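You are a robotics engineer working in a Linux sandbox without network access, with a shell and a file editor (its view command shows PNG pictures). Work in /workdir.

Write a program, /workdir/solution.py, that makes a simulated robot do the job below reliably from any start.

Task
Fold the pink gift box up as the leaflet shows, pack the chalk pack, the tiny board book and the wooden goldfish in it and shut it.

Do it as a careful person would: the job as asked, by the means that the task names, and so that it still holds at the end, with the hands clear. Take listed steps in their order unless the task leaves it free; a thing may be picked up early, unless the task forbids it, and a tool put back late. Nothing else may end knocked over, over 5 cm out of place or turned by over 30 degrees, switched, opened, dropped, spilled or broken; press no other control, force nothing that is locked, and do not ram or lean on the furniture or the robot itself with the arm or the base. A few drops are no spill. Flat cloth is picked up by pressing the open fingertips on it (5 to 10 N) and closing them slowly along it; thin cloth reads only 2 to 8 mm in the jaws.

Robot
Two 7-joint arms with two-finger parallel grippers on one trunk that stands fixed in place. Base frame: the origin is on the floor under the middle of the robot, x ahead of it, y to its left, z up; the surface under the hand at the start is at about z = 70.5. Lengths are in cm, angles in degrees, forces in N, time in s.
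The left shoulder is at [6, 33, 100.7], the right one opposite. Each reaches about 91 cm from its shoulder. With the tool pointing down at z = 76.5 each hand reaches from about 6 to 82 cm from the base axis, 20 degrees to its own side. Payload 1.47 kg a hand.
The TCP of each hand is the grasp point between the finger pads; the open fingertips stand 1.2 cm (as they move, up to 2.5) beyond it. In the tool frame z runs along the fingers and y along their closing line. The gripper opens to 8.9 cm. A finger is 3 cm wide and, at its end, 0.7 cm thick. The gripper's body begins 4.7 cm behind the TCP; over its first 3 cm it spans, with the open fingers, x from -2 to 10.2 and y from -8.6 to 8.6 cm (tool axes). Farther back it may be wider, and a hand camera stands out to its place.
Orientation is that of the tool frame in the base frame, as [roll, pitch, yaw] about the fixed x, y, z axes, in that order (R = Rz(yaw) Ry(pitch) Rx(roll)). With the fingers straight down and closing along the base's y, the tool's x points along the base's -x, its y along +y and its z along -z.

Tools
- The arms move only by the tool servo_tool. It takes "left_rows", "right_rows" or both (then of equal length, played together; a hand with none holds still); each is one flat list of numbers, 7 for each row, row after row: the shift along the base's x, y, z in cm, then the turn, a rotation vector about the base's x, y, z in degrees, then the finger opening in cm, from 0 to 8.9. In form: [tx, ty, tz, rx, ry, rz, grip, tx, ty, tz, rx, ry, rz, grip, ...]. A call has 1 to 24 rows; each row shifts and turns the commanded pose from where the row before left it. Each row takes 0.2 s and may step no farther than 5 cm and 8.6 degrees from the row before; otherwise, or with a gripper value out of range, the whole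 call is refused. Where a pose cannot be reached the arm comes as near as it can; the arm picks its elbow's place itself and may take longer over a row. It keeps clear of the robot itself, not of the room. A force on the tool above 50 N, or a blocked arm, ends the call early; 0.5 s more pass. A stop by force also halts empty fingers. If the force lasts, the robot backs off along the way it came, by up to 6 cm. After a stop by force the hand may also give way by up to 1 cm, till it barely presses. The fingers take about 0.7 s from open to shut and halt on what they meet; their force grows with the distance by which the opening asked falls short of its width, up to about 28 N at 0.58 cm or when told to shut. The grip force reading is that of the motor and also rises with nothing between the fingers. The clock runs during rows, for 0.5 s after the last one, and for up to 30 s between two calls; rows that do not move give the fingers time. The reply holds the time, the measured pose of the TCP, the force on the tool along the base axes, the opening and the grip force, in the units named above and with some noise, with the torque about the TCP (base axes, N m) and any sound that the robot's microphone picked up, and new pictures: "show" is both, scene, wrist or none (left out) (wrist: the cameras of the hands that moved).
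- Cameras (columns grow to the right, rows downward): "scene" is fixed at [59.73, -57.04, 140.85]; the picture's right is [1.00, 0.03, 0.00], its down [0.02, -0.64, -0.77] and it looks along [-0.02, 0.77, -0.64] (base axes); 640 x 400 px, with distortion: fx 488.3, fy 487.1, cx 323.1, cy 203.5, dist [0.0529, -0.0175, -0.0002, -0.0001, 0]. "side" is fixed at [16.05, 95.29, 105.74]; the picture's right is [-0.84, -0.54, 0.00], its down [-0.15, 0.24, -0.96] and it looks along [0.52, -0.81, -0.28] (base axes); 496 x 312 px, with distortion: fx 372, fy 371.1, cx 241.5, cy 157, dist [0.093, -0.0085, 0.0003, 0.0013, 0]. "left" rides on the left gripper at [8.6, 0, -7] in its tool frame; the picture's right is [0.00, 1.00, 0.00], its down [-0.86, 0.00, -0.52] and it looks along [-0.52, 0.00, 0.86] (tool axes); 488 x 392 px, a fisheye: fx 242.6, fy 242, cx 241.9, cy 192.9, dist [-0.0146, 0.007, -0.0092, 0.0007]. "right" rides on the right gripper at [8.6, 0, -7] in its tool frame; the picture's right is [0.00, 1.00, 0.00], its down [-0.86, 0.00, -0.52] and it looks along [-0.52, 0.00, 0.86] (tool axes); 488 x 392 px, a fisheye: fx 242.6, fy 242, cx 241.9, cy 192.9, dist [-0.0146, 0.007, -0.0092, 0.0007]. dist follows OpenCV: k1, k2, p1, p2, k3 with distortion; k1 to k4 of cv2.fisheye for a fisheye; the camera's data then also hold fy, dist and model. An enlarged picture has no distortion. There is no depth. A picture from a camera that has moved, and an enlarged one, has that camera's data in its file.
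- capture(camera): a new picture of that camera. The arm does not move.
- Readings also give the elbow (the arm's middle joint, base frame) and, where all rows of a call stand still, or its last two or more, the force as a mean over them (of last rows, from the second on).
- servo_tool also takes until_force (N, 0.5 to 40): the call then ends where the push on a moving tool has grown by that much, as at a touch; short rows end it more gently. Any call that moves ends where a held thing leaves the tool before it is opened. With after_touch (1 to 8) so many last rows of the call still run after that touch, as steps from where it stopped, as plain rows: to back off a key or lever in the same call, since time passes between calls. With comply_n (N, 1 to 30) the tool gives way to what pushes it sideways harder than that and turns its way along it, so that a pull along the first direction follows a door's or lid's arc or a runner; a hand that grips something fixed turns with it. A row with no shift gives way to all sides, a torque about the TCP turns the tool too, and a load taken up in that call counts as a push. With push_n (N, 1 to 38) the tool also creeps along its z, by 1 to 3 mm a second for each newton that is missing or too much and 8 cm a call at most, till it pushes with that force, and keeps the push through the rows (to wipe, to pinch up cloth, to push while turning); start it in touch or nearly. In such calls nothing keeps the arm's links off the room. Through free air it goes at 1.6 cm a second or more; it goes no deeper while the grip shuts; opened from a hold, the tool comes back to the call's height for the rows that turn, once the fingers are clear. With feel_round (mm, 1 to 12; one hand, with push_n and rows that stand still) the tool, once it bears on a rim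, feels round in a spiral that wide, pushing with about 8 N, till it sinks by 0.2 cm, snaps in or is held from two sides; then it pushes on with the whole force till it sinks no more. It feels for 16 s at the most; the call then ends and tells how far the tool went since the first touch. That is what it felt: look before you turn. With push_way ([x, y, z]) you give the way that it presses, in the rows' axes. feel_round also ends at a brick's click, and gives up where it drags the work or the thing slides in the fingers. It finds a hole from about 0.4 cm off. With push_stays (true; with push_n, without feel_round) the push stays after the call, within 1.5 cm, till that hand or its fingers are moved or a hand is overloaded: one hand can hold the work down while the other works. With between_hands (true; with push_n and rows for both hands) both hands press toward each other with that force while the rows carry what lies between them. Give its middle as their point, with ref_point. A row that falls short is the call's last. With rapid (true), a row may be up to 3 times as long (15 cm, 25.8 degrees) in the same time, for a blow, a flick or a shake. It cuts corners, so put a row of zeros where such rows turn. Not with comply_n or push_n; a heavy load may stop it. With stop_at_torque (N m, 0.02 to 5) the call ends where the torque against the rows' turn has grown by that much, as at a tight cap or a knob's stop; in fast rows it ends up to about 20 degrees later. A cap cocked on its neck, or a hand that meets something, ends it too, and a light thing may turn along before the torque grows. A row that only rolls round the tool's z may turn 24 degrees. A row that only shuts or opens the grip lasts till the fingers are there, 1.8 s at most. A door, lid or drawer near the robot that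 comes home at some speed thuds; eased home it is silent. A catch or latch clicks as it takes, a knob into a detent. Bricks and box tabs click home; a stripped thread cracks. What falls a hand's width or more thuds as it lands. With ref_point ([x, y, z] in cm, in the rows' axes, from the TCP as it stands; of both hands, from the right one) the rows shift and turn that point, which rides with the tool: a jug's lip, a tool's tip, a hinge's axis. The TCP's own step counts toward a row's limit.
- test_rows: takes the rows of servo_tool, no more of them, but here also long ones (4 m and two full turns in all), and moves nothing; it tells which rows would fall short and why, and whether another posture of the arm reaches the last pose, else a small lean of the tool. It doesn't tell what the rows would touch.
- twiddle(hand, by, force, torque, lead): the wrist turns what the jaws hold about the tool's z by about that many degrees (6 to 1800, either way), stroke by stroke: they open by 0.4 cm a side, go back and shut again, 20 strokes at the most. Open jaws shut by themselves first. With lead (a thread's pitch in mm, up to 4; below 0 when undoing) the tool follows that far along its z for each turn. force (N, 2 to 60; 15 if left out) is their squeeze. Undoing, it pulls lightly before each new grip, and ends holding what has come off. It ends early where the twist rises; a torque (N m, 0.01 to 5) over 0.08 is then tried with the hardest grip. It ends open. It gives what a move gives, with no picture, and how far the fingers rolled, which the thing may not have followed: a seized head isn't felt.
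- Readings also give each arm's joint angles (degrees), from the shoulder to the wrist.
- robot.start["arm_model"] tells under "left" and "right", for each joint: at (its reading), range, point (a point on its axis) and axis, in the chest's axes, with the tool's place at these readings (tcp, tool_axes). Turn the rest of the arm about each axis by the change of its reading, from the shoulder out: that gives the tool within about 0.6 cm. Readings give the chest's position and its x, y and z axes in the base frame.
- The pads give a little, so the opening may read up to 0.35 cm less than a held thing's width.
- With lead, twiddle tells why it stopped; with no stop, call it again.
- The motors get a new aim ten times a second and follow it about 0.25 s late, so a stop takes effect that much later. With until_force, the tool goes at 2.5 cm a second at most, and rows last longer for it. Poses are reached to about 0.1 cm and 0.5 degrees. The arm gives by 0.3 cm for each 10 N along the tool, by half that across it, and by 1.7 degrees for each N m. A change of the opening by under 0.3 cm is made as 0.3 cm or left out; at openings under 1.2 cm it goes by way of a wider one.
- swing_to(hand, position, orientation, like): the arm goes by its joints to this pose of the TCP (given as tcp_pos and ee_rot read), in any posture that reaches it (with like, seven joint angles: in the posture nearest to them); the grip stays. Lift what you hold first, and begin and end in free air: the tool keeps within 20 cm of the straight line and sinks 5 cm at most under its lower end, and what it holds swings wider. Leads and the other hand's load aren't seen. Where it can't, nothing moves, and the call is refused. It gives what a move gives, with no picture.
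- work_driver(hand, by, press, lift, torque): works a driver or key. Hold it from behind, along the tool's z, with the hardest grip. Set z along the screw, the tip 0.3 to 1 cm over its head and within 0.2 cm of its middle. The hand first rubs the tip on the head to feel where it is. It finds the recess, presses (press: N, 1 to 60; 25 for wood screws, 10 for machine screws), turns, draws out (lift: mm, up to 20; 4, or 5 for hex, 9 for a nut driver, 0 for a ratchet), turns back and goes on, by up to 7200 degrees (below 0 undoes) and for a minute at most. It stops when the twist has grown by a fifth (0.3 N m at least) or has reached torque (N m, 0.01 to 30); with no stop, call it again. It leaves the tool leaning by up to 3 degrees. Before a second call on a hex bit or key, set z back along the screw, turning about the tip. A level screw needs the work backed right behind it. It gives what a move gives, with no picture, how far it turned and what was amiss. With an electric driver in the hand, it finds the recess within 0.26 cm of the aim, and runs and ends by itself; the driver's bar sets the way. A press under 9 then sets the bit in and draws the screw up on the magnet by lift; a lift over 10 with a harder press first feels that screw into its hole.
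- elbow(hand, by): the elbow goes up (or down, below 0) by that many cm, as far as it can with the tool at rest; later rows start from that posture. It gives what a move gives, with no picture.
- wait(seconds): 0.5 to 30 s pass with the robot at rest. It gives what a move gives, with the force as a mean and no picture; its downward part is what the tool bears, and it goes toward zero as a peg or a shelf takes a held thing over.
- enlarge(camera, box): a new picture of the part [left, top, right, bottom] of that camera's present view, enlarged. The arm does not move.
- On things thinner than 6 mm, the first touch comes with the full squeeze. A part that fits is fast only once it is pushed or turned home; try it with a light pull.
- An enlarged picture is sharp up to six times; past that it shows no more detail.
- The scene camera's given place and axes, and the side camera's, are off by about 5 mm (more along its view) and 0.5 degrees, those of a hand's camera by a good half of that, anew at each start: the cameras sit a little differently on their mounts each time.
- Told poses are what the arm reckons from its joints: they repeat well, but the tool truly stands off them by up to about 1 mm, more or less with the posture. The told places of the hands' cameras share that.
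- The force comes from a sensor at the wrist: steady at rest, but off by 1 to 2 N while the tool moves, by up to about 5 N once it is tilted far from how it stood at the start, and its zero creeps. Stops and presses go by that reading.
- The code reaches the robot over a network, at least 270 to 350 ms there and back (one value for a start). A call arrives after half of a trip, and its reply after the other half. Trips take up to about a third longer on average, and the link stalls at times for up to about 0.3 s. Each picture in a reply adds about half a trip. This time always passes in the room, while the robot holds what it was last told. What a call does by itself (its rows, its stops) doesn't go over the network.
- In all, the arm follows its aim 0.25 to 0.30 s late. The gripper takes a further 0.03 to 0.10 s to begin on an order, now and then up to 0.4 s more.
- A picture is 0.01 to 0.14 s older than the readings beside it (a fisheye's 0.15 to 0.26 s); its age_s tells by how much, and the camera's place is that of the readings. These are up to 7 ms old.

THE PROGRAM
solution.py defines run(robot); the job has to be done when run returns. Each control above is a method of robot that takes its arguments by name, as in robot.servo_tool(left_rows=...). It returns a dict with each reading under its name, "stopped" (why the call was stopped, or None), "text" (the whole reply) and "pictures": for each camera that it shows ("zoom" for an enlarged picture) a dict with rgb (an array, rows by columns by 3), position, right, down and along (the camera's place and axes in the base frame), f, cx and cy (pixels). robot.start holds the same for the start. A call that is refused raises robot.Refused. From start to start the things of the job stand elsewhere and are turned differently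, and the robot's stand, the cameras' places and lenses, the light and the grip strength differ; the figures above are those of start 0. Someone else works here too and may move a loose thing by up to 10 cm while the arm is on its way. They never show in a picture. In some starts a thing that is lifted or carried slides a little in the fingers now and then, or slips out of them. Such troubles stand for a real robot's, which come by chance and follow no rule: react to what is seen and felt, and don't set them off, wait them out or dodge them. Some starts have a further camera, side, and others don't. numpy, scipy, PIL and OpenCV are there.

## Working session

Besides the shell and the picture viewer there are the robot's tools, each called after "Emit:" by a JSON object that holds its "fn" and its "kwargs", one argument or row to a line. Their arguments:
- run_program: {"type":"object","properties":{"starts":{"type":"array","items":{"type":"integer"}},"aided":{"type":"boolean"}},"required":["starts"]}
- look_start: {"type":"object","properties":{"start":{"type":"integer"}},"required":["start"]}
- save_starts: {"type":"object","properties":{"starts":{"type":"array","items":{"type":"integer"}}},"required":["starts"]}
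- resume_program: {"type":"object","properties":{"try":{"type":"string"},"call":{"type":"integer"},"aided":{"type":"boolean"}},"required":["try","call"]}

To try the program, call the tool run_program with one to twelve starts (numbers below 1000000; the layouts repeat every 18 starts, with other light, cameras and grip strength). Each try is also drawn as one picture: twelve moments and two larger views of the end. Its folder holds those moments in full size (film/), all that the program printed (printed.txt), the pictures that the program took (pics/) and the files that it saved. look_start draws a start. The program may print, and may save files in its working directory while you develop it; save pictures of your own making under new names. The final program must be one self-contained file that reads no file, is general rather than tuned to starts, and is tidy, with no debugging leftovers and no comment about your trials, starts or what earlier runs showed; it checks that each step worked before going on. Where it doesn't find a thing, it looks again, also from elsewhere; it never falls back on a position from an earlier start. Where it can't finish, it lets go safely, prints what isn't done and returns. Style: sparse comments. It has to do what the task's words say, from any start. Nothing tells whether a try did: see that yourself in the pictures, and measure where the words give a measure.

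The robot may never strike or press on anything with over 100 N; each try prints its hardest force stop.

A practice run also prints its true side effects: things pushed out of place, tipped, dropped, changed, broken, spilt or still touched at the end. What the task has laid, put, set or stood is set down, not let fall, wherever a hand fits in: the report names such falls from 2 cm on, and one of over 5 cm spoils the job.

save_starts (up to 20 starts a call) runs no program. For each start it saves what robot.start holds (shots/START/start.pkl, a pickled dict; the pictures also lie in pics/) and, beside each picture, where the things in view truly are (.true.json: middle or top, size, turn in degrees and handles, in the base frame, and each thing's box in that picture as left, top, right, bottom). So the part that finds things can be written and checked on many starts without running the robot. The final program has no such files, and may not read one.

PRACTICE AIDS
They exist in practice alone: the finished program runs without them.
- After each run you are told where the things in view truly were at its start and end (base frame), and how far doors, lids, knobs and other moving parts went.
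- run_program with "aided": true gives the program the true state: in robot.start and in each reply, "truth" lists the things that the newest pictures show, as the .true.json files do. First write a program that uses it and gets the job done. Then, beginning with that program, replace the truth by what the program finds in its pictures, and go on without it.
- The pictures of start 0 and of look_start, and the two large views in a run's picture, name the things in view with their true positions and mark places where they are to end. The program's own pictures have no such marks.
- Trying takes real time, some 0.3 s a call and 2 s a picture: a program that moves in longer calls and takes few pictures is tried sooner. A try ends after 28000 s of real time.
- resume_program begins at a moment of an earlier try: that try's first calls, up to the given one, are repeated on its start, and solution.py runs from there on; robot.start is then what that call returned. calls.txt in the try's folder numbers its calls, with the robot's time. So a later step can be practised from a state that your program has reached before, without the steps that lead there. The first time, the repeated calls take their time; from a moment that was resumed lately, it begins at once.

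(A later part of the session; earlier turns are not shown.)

```bash
cd /workdir && cat src/e_main.py src/z_dev.py; cat dry.py; cat build.sh lg
```

```text
    def spot_toy(self, toy, view):
        place = find_toy(toy, view, TRAY, self.room.from_things > 0.5)
        if place is not None:
            self.toys[toy] = place
        return place

    def seek_toy(self, toy):
        """Looks where the toy was last, then over the tray and on the way to the box."""
        tray, beside = self.room.tray[:2], self.box.point(-18 * V)[:2]
        for spot in (self.toys.get(toy, tray)[:2], tray, beside, tray + (10, 0), tray - (0, 12), self.box.place[:2]):
            self.bot.glide(-1, self.outlook(-1, USUAL, 31.0, 15.0, Box(*spot, 0)))
            if self.spot_toy(toy, *self.views(-1)) is not None:
                return
        raise Failed("the %s isn't to be seen" % toy)

    def grasp_for(self, toy):
        """The best pose across the toy's width, with its lean and depth; it leans toward its camera side only."""
        (length, width, height), (x, y, yaw, *_), arm = TOYS[toy], self.toys[toy], self.bot.arms[-1]
        floor = TRAY if self.room.from_tray[cells(vec(x, y))] < 0 else TABLE
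        body = np.array([(10.4, 0, -8), (0, 8.6, -6), (0, -8.6, -6), (0, 0, -20)])
        options = []
        for lean in (10, 20, 30):
            depth = 1.28 - 1.6 * sind(lean) - 0.3 * (length == width)
            for side in yaw + np.arange(0, 360, 90 if length == width else 180):
                pose = tips_at(vec(x, y, floor + height - depth), tool(side, lean, side), width)
                near_box = np.maximum(0, ((8, 15, 24) - np.abs(self.box.local(pose[0] + body @ pose[1].T))).min(1)).max()
                fingers = pose[0] + np.outer((1, -1), pose[1][:, 1]) * (width / 2 + 1.2)
                crowded = sum(np.maximum(0, 1.6 + other[4] / 2 - np.linalg.norm(fingers[:, :2] - other[:2], axis=1)).max()
                              for name, other in self.toys.items() if name != toy and name not in self.packed)
                short = arm.shortfall([pose, shifted(pose, 6 * Z)] + self.box.world([stow_pose(0.9, 0, 1.2, lean, width)])).max()
                options.append((short + near_box + crowded + lean / 100 + abs(arm.twist(*pose[:2]) - 60) / 2000, lean, depth, pose))
        return min(options, key=lambda option: option[0])[1:]

    def take(self, toy):
        bot, width = self.bot, TOYS[toy][1]
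        if toy not in self.toys:
            self.seek_toy(toy)
        lean, depth, pose = self.grasp_for(toy)
        for _ in range(5):
            above, before = opened(shifted(pose, 6 * Z), width + 2.4), pose
            bot.glide(-1, above)
            if self.spot_toy(toy, *self.views(-1)) is None:
                self.seek_toy(toy)
            lean, depth, pose = self.grasp_for(toy)
            if np.linalg.norm(pose[0] + 6 * Z - bot.aim(-1)[0]) < 1.2 and np.linalg.norm(rotvec(pose[1] @ before[1].T)) < 12:
                break
        else:
            raise Failed("the %s doesn't lie still" % toy)
        wide = opened(pose, width + 2.4)
        bot.move(-1, [shifted(wide, 2.2 * Z)], step=1.5)
        if bot.move(-1, [wide], step=0.4, until_force=5):
            raise Failed("the fingers meet something beside the %s" % toy)
        bot.grip(-1, width - 0.6, step=0.5)
        if abs(bot.pose(-1)[2] - width + 0.1) > 0.42:
            raise Failed("the %s isn't square between the fingers" % toy)
        return lean, depth

    def stow(self, toy, lean, depth):
        """Carries the toy low and round to the box's right side, then over its wall and down."""
        bot, (length, width, height), (v, clear) = self.bot, TOYS[toy], SLOTS[toy]
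        taken = bot.aim(-1)

        def at(u, v, z):
            return opened(self.box.world([stow_pose(u, v, z, lean, width)])[0], taken[2])

        bot.carrying = True
        bot.move(-1, [shifted(taken, 1.5 * Z), shifted(taken, 3.2 * Z)], step=0.7)
        bot.glide(-1, at(-1, -24, 4.4))
        bot.play()
        if not self.update(self.views(1)):
            raise Failed("the box isn't to be seen")
        low = CARD + height - depth + clear
        bot.move(-1, [at(-1, -18, 4.4), at(-1, -15, 8.2), at(-1, v, 8.2)], step=2.0)
        for u in (0.7, -0.1):
            bot.move(-1, [at(u, v, 7.6)], step=1.0)
            if not bot.move(-1, [at(u, v, low + 0.6)], step=0.5, until_force=4):
                bot.move(-1, [at(u, v, low - 0.3 * (not clear))], step=0.15, until_force=3)
            if tips_of(bot.pose(-1))[2] - TABLE < 4.6:
                break
        else:
            raise Failed("the %s doesn't go down into the box" % toy)
        bot.carrying = False
        bot.grip(-1, width + 0.6)
        self.lift(-1, 2)

    def put_back(self, taken):
        """Sets a toy that is still in the fingers down where it was taken."""
        bot = self.bot
        if bot.pose(-1)[2] > bot.aim(-1)[2] + 0.15:
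            bot.move(-1, [shifted(bot.aim(-1), max(0, TABLE + 9 - tips_of(bot.aim(-1))[2]) * Z)], step=1.0)
            bot.glide(-1, shifted(taken, 7 * Z))
            bot.move(-1, [taken], step=0.4, until_force=4)

    def spread(self, v):
        """Opens the fingers between the two toys in the box, to make room for the third."""
        def at(grip, height):
            return stow_pose(0.7, -v, height, 10, grip)

        self.go(-1, [at(0.0, 8), at(0.0, 2.8)], step=1.5)
        if not self.go(-1, [at(0.0, 1.2)], step=0.4, until_force=3):
            self.bot.grip(-1, 4.6, step=0.4)
            self.bot.grip(-1, 4.0)
        self.lift(-1, 2)

    def rise_inside(self):
        """Takes the right hand to where it looks down into the box."""
        if np.abs(tips_of(self.planned(-1))[:2]).max() < 6:
            self.go(-1, [shifted(self.planned(-1), max(0, 9 - tips_of(self.planned(-1))[2]) * Z), PEEK], step=2.0)
        else:
            self.stand_back(1)
            self.glide(-1, shifted(PEEK, 14 * V))
            self.go(-1, [PEEK])

    def look_inside(self):
        self.rise_inside()
        views = self.views(-1, 1)
        if not self.update(views[1:]):
            self.go(-1, [shifted(PEEK, 22 * V)])
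            self.look()
            self.rise_inside()
            views = self.views(-1)
        floor = footprint([rectangle(10.8, 16.2)], self.box.place, 0.5)
        found = {toy: find_toy(toy, views[0], TABLE + CARD, floor) for toy in TOYS}
        self.packed = {toy: place for toy, place in found.items() if place is not None}

    def pack(self, toy):
        if self.holder or self.plan(FOR_PACKING, (-1,))[1] is not None:
            self.bring(FOR_PACKING, -1)
            self.let_go()
        if tips_of(self.planned(1))[1] < 15 or tips_of(self.planned(1))[2] < HIGH - 1:
            self.stand_back(1)
        if SLOTS[toy][1] and len(self.packed) == 2:
            (left, a), (right, b) = sorted(((self.box.local(vec(*p[:2], 0))[1], TOYS[t][1]) for t, p in self.packed.items()), reverse=True)
            if 1.5 < left - a / 2 - right - b / 2 < 5.6:
                self.rise_inside()
                self.spread((left - a / 2 + right + b / 2) / 2)
                self.rise_inside()
        if tips_of(self.planned(-1))[1] < 15:
            self.go(-1, [shifted(self.planned(-1), (20 - tips_of(self.planned(-1))[1]) * V)], step=4.0)
        grasp = self.take(toy)
        taken = self.bot.aim(-1)
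        try:
            self.stow(toy, *grasp)
        except Failed:
            self.put_back(taken)
            raise

    def work(self, what, done, step, look=None):
        """Repeats a step, told how often it has been tried, until a look shows that it is done."""
        for attempt in range(5):
            if done():
                return
            try:
                step(attempt)
                (look or self.look)()
            except Failed as why:
                print("%s: %s" % (what, why))
                self.retreat()
                self.look()
                if look:
                    look()
        if not done():
            raise Failed("couldn't " + what)

    def fold_side(self, s):
        def angle(*parts):
            return self.angle(*parts, side=s)

        self.work("square the lid", lambda: self.angle("back") > 81 and self.angle("back", "lid") < 94, lambda n: self.square_lid(4 * n))
        self.work("raise the %s wall" % HAND[s], lambda: angle("outer") > 35 and angle("top", "inner") > 36, lambda n: self.raise_side(s))
        self.work("lock the %s wall" % HAND[s], lambda: s in self.seated and angle("outer") > 82, lambda n: self.lock_side(s, 19 + 3 * n))

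    def do(self):
        angle, work = self.angle, self.work
        for view in self.survey():
            for toy in TOYS:
                self.spot_toy(toy, view)
        work("fold the front wall", lambda: angle("front") > 70, lambda n: self.fold_front())
        work("lift the lid", lambda: angle("lid") > 8 or angle("back") > 18, lambda n: self.prise_lid(8.5 + 1.5 * n))
        work("lift the back wall", lambda: angle("back") > 18, lambda n: self.lift_back())
        work("fold the back wall", lambda: angle("back") > 80, lambda n: self.push_back(148 + 3 * n))
        for s in (-1, 1):
            work("fold the %s ears" % HAND[s], lambda: not self.unfolded_ears(s), lambda n: self.fold_ears(s, 160 + 3 * n))
        for s in (1, -1):
            self.fold_side(s)
        for toy in TOYS:
            work("pack the " + toy, lambda: toy in self.packed, lambda n: self.pack(toy), self.look_inside)
        self.go(-1, [shifted(self.planned(-1), 14 * V)])
        self.look()
        for s in (-1, 1):
            work("fold the %s wing" % HAND[s], lambda: angle("wing", side=s) > 84, lambda n: self.fold_wing(s, 162 + 4 * n))
        work("bend the flap", lambda: angle("flap") > 36, lambda n: self.bend_flap(93 + 8 * n))
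        work("tuck the flap in", lambda: angle("lid") > 72 and angle("flap") > 70, lambda n: self.tuck(2 * n))
        work("shut the lid", lambda: angle("lid") > 87, lambda n: self.press_lid())
        self.let_go()
        self.look()


def run(robot):
    job = Job(robot)
    try:
        job.do()
    except Failed as why:
        print("Not done:", why)
        job.retreat()


import builtins, pickle, sys, time, traceback
_LOG = open("log.txt", "w")
np.set_printoptions(precision=2, suppress=True, linewidth=200)
def note(*a): builtins.print(*a, file=_LOG, flush=True)
print = note
NAMES = {"front wall": "front", "back wall": "back", "tuck flap": "flap"}
def _name(t):
    n = t["name"][14:]
    return NAMES.get(n, n).replace(" outer wall", " outer").replace(" inner wall", " inner").replace(" wall top", " top").replace("lid wing", "wing")
def true_angles(T): return {_name(t): t["now"] for t in T.values() if "now" in t and "gift" in t["name"]}
def short(A): return " ".join("%s=%.0f" % ("".join(w[0] for w in k.split()) if " " in k else k, v) for k, v in sorted(A.items()) if abs(v) > 2.5)
def true_place(T):
    b = T.get("pink gift box")
    if b is None: return None
    yaw = wrap(b["yaw"] + 90); c = np.array(b["centre"][:2]); num = 0; den = 25.
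    for n, p in (("front wall", (-5.4, 0)), ("back wall", (5.4, 0)), ("left outer wall", (0, 8.83)), ("right outer wall", (0, -8.83))):
        t = T.get("pink gift box " + n)
        if t: w = np.dot(p, p); num += w * wrap(azimuth(np.array(t["pivot"][:2]) - c) - azimuth(p) - yaw); den += w
    return vec(*c, yaw + num / den)
CALLS, TRUTH, WATCH, LOOKS, MODE = [0], {}, set(), [0], {"truth": True}
_call = Robot.call
def _caller():
    f = sys._getframe(2); names = []
    while f:
        if f.f_code.co_name in Job.__dict__ and not f.f_code.co_name.startswith("_") and f.f_code.co_name not in ("do", "work", "fold_side"): names.append("%s:%d" % (f.f_code.co_name, f.f_lineno))
        f = f.f_back
    return names[-1] if names else "-"
def _logged(self, control, **a):
    r = _call(self, control, **a); CALLS[0] += 1
    if control in ("capture", "enlarge"):
        TRUTH.update({t["name"]: t for t in r.get("truth", [])})
        for p in r["pictures"].values(): p["n"] = CALLS[0]
        return r
    ex = [l for l in r["text"].split("\n") if l.strip() and not l.startswith(("left_", "right_", "t:", "chest", "left joints", "right joints", "stopped", "picture", "Picture", "stops so far"))]
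    who = _caller()
    if ex: note("   !", CALLS[0], who, [e[:130] for e in ex])
    if r.get("stopped") and ("until_force" not in a or "limit" in r["stopped"]) and "left the tool" not in r["stopped"]: note("   stopped", CALLS[0], who, r["stopped"][:110])
    if who.split(":")[0] in WATCH and control == "servo_tool" and JOB:
        s = 1 if "left_rows" in a else -1; M = JOB[0].box.axes.T; n = CALLS[0]
        c = _call(self, "capture", camera="scene"); CALLS[0] += 1; T = {t["name"]: t for t in c.get("truth", [])}; tp = true_place(T)
        note("   ", n, who, HAND[s][0], "tips", JOB[0].box.local(tips_of(self.pose(s))), "F", (M @ self.force(s)).round(1), "w %.2f" % self.pose(s)[2], "|", short({k: v for k, v in true_angles(T).items() if abs(v - BASE.get(k, 0)) > 1.5}), "| d", None if tp is None else (tp - JOB[0].box.place).round(1))
    return r
Robot.call = _logged
JOB, BASE = [], {}
_view = Bench.view
def _update_true(self, views):
    LOOKS[0] += 1
    T = dict(TRUTH); TRUTH.clear(); tp, A = true_place(T), true_angles(T)
    prior = (self.box.place.copy(), dict(self.box.angles), set(self.box.unsure))
    pickle.dump(dict(pictures=[{k: v for k, v in w.picture.items() if k != "rgb"} for w in views], truth=T, prior=prior, holder=self.holder, who=_caller()), open("look%03d.pkl" % LOOKS[0], "wb"))
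    if MODE["truth"]:
        if tp is not None: self.box.place = tp
        self.box.angles.update(A); self.box.unsure.clear(); err = ""
    else:
        _update(self, views)
        err = "" if tp is None else "| err %s %s" % ((self.box.place - tp).round(2), short({k: self.box.angles[k] - v for k, v in A.items()}))
    shown = A if A else self.box.angles
    note(" look", LOOKS[0], "n", CALLS[0], self.box.place.round(1), "d", (self.box.place - prior[0]).round(1), short({k: v + 1e-9 for k, v in shown.items() if abs(v - BASE.get(k, 0)) > 2.5 or k in prior[2]}), err)
    BASE.update(shown)
    pickle.dump({k: v for k, v in self.__dict__.items() if k not in ("bot", "room", "tolerated")} | {"box": self.box.__dict__, "aim": self.bot.aim, "held": [k for k, v in globals().items() if v is self.held_at and k.isupper()]}, open("state%04d.pkl" % CALLS[0], "wb"))
_update = getattr(Bench, "update", None); Bench.update = _update_true
if not hasattr(Bench, "calibrate"):
    def _calibrate(self):
        self.update([v for s in HAND for c in ((125, 110, 95), (60, 75), (160, 150, 20)) for v in self.views_from(s, c) + (self.park(s) or [])])
    Bench.calibrate = _calibrate
_work = Job.work
def _logged_work(self, what, done, step, check=None):
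    def logged(n):
        note("#", what, n, "n", CALLS[0], "t", self.bot.reading["t"]); step(n)
    if what in STOP: raise SystemExit
    _work(self, what, done, logged, check)
Job.work = _logged_work; STOP = set()
_plan = Bench.plan
def _logged_plan(self, needs, sides):
    t = time.time(); s, goal = _plan(self, needs, sides)
    if goal is not None or time.time() - t > 1:
        g = self.box.place if goal is None else goal
        note("  plan", [k for k, v in globals().items() if v is needs][0], s, goal, "lack", needs.lack_of_room(s, g[None], self.room, 0).round(1), needs.lack_of_reach(s, g[None], self.bot.arms, 0).round(1), "%.1fs" % (time.time() - t))
    return s, goal
Bench.plan = _logged_plan
_survey = Bench.survey
def _logged_survey(self):
    _survey(self); JOB.append(self); T = dict(TRUTH)
    note("survey", self.box.place, "edge", self.room.edge, "tray", self.room.tray, [(*t["centre"][:2], t["yaw"] % 180) for t in T.values() if "tray" in t["name"]])
    pickle.dump((self.room.__dict__, {k: self.bot.api.start[k] for k in ("arm_model", "chest position")}), open("room.pkl", "wb"))
Bench.survey = _logged_survey
_run = run
def run(robot):
    try: _run(robot)
    except SystemExit: note("exit")
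    except Exception: note(traceback.format_exc())
    note("END n", CALLS[0])
# dry run without physics: python3 dry.py [layouts]
import sys,pickle,json,os,glob
os.makedirs('/tmp/dry',exist_ok=True)
code=''.join(open(f).read() for f in sorted(glob.glob('/workdir/src/*.py')))
chk=open('/workdir/chk.py').read().split('\n',2)[2]
def one(n):
    G={}; os.chdir('/tmp/dry'); exec(compile(code,'sol','exec'),G); exec(chk,G); np=G['np']; globals().update({k:G[k] for k in 'vec rot Rotation HAND tips_of TABLE Box TOYS PANELS'.split()})
    st=pickle.load(open(f'/workdir/shots/{n}/start.pkl','rb')); T={}
    for c in ('scene','left','right'):
        for t in json.load(open(f'/workdir/shots/{n}/pics/000_{c}.true.json'))['things']: T[t['name']]=t
    JOB=G['JOB']; worst={}
    class Fake:
        Refused=KeyError; start=st
        def __init__(s):
            s.p={h:(vec(*st[h+'_tcp_pos']),Rotation.from_euler('xyz',st[h+'_ee_rot'],degrees=True).as_matrix(),8.9) for h in HAND.values()}; s.t=0; s.arms={h:G['Arm'](st,h) for h in HAND.values()}
        def reply(s,stopped=None,text=''):
            r={'t':round(s.t),'stopped':stopped,'text':text}
            for h,(p,R,g) in s.p.items():
                f=sys._getframe(); names=[]
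                while f: names.append(f.f_code.co_name); f=f.f_back
                if g==0 and ('pinch' in names or JOB and JOB[0].holder and HAND[JOB[0].holder]==h and JOB[0].held_at[2]==0 and JOB[0].held_at is G['CLAMP'] or JOB and JOB[0].held_at is not None and JOB[0].held_at[2]==.28): g=.28
                if 'take' in names and 'grip' in names: g+=.5
                r.update({h+'_tcp_pos':p,h+'_ee_rot':Rotation.from_matrix(R).as_euler('xyz',degrees=True),h+'_grip_width':g,h+'_wrist_force':[0,0,3],h+'_joint angles':s.arms[h].solve([(p,R)])[0][0] if 'straighten' in names or 'enter' in names or 'take' in names else np.zeros(7)})
            return r
        def servo_tool(s,left_rows=None,right_rows=None,until_force=None,**k):
            h='left' if left_rows else 'right'; rows=np.reshape(left_rows or right_rows,(-1,7)); assert len(rows)<=24
            assert np.linalg.norm(rows[:,:3],axis=1).max()<=5 and np.linalg.norm(rows[:,3:6],axis=1).max()<=8.6 and 0<=rows[:,6].min() and rows[:,6].max()<=8.9,rows
            f=sys._getframe(); names=[]
            while f: names.append(f.f_code.co_name); f=f.f_back
            P=[]; stop=None
            if until_force and 'touch_down' in names and np.linalg.norm(rows[0,:3])<.16 and len(rows)>8: rows=rows[:int(len(rows)*.48)]; stop='touch'
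            for r in rows:
                p,R,g=s.p[h]; s.p[h]=(p+r[:3],rot(r[3:6])@R,r[6]); P.append(s.p[h])
            s.t+=.2*len(rows)+.9
            m=s.arms[h].solve(P)[1]; who=G['_caller']().split(':')[0]+'/'+'/'.join([x for x in names if x in G['Bench'].__dict__ and x not in ('go','glide','bring')][:2])
            if m.max()>.3: worst[who+' REACH '+h]=min(worst.get(who+' REACH '+h,9),-m.max())
            if JOB and CHECK and {'enter','leave','park','views_from','seek_toy','take','look_inside','lift_out','stow'}&set(names[:6]):
                j=JOB[0]; B=j.box; loc=lambda q:(B.local(q[0]),B.axes.T@q[1],q[2]); o=np.concatenate(list(G['hand_pts'](loc(s.p['left' if h=='right' else 'right'])).values()))[::3]; tree=G['cKDTree'](o)
                ang=dict(B.angles); ang.update(G['BASE'] if 'enter' in names else {})
                for q in P[::-2]:
                    pts=np.concatenate(list(G['hand_pts'](loc(q)).values()))[::3]; near=pts[(abs(pts[:,0]-8)<22)&(abs(pts[:,1])<24)&(pts[:,2]<25)]
                    D={'hands':tree.query(pts)[0].min()-2,'room':j.room.clearance(B.point(pts)).min()}
                    if len(near) and q is not P[0]: D.update({k:G['dist'](near,k,ang) for k in PANELS})
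                    for k,d in D.items():
                        key=who+' '+[x for x in names if x in('enter','leave','park','views_from','seek_toy','take','look_inside','lift_out','stow')][0]+' '+h[0]+' '+k
                        if d<.7 and k!="room" and not("stow" in key): worst[key]=min(worst.get(key,9),d)
            return s.reply(stop)
        def swing_to(s,hand,position,orientation,like): s.p[hand]=(vec(*position),Rotation.from_euler('xyz',orientation,degrees=True).as_matrix(),s.p[hand][2]); return s.reply()
        def wait(s,seconds): s.t+=seconds; return s.reply()
        def capture(s,camera): return {'pictures':{camera:dict(st['pictures'][camera])}}
    J=G['Job']; stowed=set()
    def spot(self,toy,view): self.toys[toy]=vec(*T[toy]['centre'][:2],T[toy]['yaw'],*TOYS[toy][:2]); return self.toys[toy]
    J.spot_toy=spot; so=J.stow
    def stow(self,toy,*a): so(self,toy,*a); stowed.add(toy)
    J.stow=stow
    G['find_toy']=lambda toy,*a: vec(*JOB[0].box.point(vec(.7,G['SLOTS'][toy][0],0))[:2],0,*TOYS[toy][:2]) if toy in stowed else None
    ss=J.seat_side
    def seat(self,s,f): ss(self,s,f); self.seated.add(s)
    J.seat_side=seat
    def cal(self): self.update([])
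    if G['_update']: J.calibrate=cal; J.inspect=lambda *a:None
    EDGES=[40.5,40.5,35,45,35,50,45,40.5,40.5,40.5,45,45,40.5,40.5,40.5,40.5,35,45]; ri=G['Room'].__init__
    def rinit(self,*a): ri(self,*a); self.edge=EDGES[n]
    G['Room'].__init__=rinit
    G['run'](Fake()); G['_LOG'].close()
    L=open('/tmp/dry/log.txt').read().split('\n')
    print('==',n); print('\n'.join(l for l in L if VERB or not l.startswith((' look','#'))).strip())
    print('; '.join('%s %.1f'%kv for kv in worst.items()))
CHECK='-c' in sys.argv; VERB='-v' in sys.argv
for n in [int(a) for a in sys.argv[1:] if a[0]!='-']: one(n)
#!/bin/bash
# dev build: ./build.sh dev/xN.py
cd /workdir; cat src/[a-y]_*.py src/z_dev.py $1 > solution.py; python3 -m pyflakes solution.py 2>/dev/null | grep -v redefinition; python3 -c "import ast;ast.parse(open('solution.py').read())"
#!/bin/bash
cd /workdir; for d in $(ls -d runs/* | tail -${1:-1}); do echo "== $d"; cat $d/log.txt; done
```

```bash
cd /workdir && df -h . | tail -1; nproc; ls runs/058_start2 | head -20; ls runs/058_start2/pics | head -5; cat looks.py; cat chk.py; cat vlib.py
```

```text
/dev/vda        252G  2.0G   80G   3% /
2
calls.txt
film
film.png
log.txt
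look001.pkl
look002.pkl
look003.pkl
look004.pkl
look005.pkl
look006.pkl
look007.pkl
look008.pkl
look009.pkl
look010.pkl
look011.pkl
look012.pkl
look013.pkl
look014.pkl
look015.pkl
look016.pkl
000_left.json
000_left.png
000_right.json
000_right.png
000_scene.json
import pickle,cv2,numpy as np,glob,json,os,sys
def load(run):
    d=glob.glob('/workdir/runs/%s*'%run)[0]
    pics=sorted(f for f in glob.glob(d+'/pics/*.png') if ('left' in f or 'right' in f)); meta=[json.load(open(f[:-4]+'.json')) for f in pics]
    out=[]; k=3
    for f in sorted(glob.glob(d+'/look*.pkl')):
        L=pickle.load(open(f,'rb')); L['i']=int(f[-7:-4])
        for p in L['pictures']:
            if 'png' in p: p['rgb']=cv2.imdecode(p['png'],1); continue
            k+=1
            while np.linalg.norm(np.array(meta[k]['position'])-p['position'])>.02: k+=1
            p['rgb']=cv2.imread(pics[k])[:,:,::-1].copy(); p['hand']=1 if 'left' in pics[k] else -1
        out.append(L)
    return out
if __name__=='__main__':
    Ls=load(sys.argv[1]); ims=[]
    for i in map(int,sys.argv[2:]):
        L=Ls[i-1]; col=[cv2.putText(p['rgb'][20:300,40:448,::-1].copy(),str(i),(3,18),0,.6,(0,255,255),2) for p in L['pictures'][:2]]
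        ims.append(np.vstack(col+[col[0]*0]*(2-len(col))))
        print(i,[(k[14:],round(t['now'])) for k,t in L['truth'].items() if 'now' in t and abs(t['now'])>2])
    cv2.imwrite('/workdir/v/m.jpg',np.hstack(ims))
import sys,glob
exec(open('src/a_core.py').read()); exec(open('src/c_ways.py').read())
def blk(x0,x1,y0,y1,z0,z1,d=.35):
    g=np.array(np.meshgrid(span(x0,x1,d),span(y0,y1,d),span(z0,z1,d))).reshape(3,-1).T
    m=(g==[x0,y0,z0]).any(1)|(g==[x1,y1,z1]).any(1); return g[m]
def quad(a,b,c,d,n=10):
    s,t=np.meshgrid(np.linspace(0,1,n),np.linspace(0,1,n)); s=s.reshape(-1,1);t=t.reshape(-1,1)
    return (1-s)*(1-t)*np.array(a)+s*(1-t)*np.array(b)+s*t*np.array(c)+(1-s)*t*np.array(d)
def hand(g):
    t=tip_length(g); h=g/2; P={}
    pl=blk(-1.6,1.6,h,h+.65,t-4.1,t,.3); pl=pl[~((abs(pl[:,0])>1.45)&(pl[:,2]>t-.15))]
    f=np.r_[pl,blk(-.8,.8,h+.65,h+1.33,t-4.1,t-.9)]
    P['f+']=f; P['f-']=f*[1,-1,1]
    yk=h+5.1-1.0*(g/8.9)**1.5; zk=-4.4-2.6*(g/8.9)**1.7
    L=np.r_[tuple(np.r_[quad((x,h+.1,t-4.1),(x,h+1.5,t-4.2),(x*.6,yk,zk),(x,.8,-4.7)),quad((x*.6,yk,zk),(x*.6,yk,zk-1),(x*.6,4.8,-9.5),(x*.6,4.8,-4.7),7)] for x in(-1.4,1.4))]
    P['link']=np.r_[L,L*[1,-1,1]]
    B=blk(-1,1,-1,1,0,1,.08); P['body']=np.c_[B[:,0]*(2.2+1.5*np.minimum(1,B[:,2]*1.3)),B[:,1]*(5-B[:,2]),-4.7-10.3*B[:,2]]
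    P['blackbox']=blk(-5.7,-3.3,-1.7,1.7,-12,-8,.5)
    P['cam']=np.r_[tuple(quad((9,y,-6.3),(10.4,y,-8.7),(8.4,y,-10),(7,y,-7.7),6) for y in np.linspace(-2,2,7))+(quad((3.3,-.7,-12.3),(3.3,.7,-12.3),(7.7,.7,-9),(7.7,-.7,-9),8),)]
    a,z=np.meshgrid(np.arange(0,360,12),np.arange(-29,-15,1.)); P['wrist']=np.c_[4.5*cosd(a.ravel()),4.5*sind(a.ravel()),z.ravel()]
    return P
def hand_pts(pose): return {k:pose[0]+v@pose[1].T for k,v in hand(pose[2]).items()}
def dist(pts,name,ang):
    R,t=panel_frames(ang)[name]; q=(pts-t)@R; O=np.array(PANELS[name][3],float); A=O;Bq=np.roll(O,-1,0); e=Bq-A
    d=q[:,None,:2]-A; s=np.clip((d*e).sum(2)/(e*e).sum(1),0,1); dd=np.linalg.norm(d-s[...,None]*e,axis=2).min(1)
    cr=((A[:,1]>q[:,None,1])!=(Bq[:,1]>q[:,None,1]))&(q[:,None,0]<e[:,0]*(q[:,None,1]-A[:,1])/(e[:,1]+1e-12)+A[:,0])
    dd[cr.sum(1)%2==1]=0
    return np.hypot(dd,np.maximum(abs(q[:,2])-CARD/2,0)).min()
def mirror(p): return (FLIP@p[0],FLIP@p[1]@FLIP,p[2])
from scipy.spatial import cKDTree
def check(tag,steps,other=None,work=(),lim=1.0,edge=-6.5,owork=('floor',)):
    out={}
    def put(k,d,i):
        if k not in out or d<out[k][0]: out[k]=(d,i)
    O=hand_pts(other) if other is not None else {}
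    T=cKDTree(np.concatenate(list(O.values()))) if O else None
    for i,pose,ang in steps:
        H=hand_pts(pose)
        for k,p in H.items():
            for n in PANELS:
                if not(k[0]=='f' and n in work): put(k+'/'+n,dist(p,n,ang),i)
            on=p[:,0]>edge
            if on.any(): put(k+'/table',p[on,2].min(),i)
            if T: put('HANDS',T.query(p)[0].min()-2,i)
        for k,p in O.items():
            for n in PANELS:
                if not(k[0]=='f' and n in owork): put('other '+k+'/'+n,dist(p,n,ang),i)
    print(tag,'| hands %.1f@%s'%(out['HANDS'][0]+2,out['HANDS'][1]) if O else '','|','; '.join('%s %.1f@%s'%(k,d,i) for k,(d,i) in sorted(out.items(),key=lambda kv:kv[1][0]) if d<lim and k!='HANDS'))
from looks import *
import time,builtins
exec(''.join(open('/workdir/src/'+f).read() for f in ('a_core.py','b_sight.py','b_tfit.py')))
np.set_printoptions(precision=2,suppress=True,linewidth=200)
z=open('/workdir/src/z_dev.py').read(); exec(z[z.index('NAMES ='):z.index('CALLS, TRUTH')])
def prep(run):
    Ls=load(run); d=glob.glob('/workdir/runs/%s*'%run)[0]; A={}
    for L,f in zip(Ls,sorted(glob.glob(d+'/state*.pkl'))):
        S=pickle.load(open(f,'rb')); L['aim']=S['aim']; L['place']=true_place(L['truth']); L['known']=true_angles(L['truth']); L['angles']=S['box']['angles']
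    return Ls
def sil(L,k,mounts):
    p=L['pictures'][k]; return Silhouette(View(p,mounts[p['hand']]),L['aim'][-p['hand']])
def overlay(s,box):
    s.frame(box,1); d=s.draw(box); w=s.window
    im=np.dstack([s.pink[w],d,d])*(.5+.5*s.open[w][...,None]); return cv2.resize((im*255).astype(np.uint8),None,fx=1.6,fy=1.6)
def sheet(ims,n=4):
    H=max(i.shape[0] for i in ims); W=max(i.shape[1] for i in ims); ims=[np.pad(i,((0,H-i.shape[0]),(0,W-i.shape[1]),(0,0))) for i in ims]; ims+=[ims[0]*0]*(-len(ims)%n)
    cv2.imwrite('/workdir/v/m.jpg',np.vstack([np.hstack(ims[i:i+n]) for i in range(0,len(ims),n)]))
```

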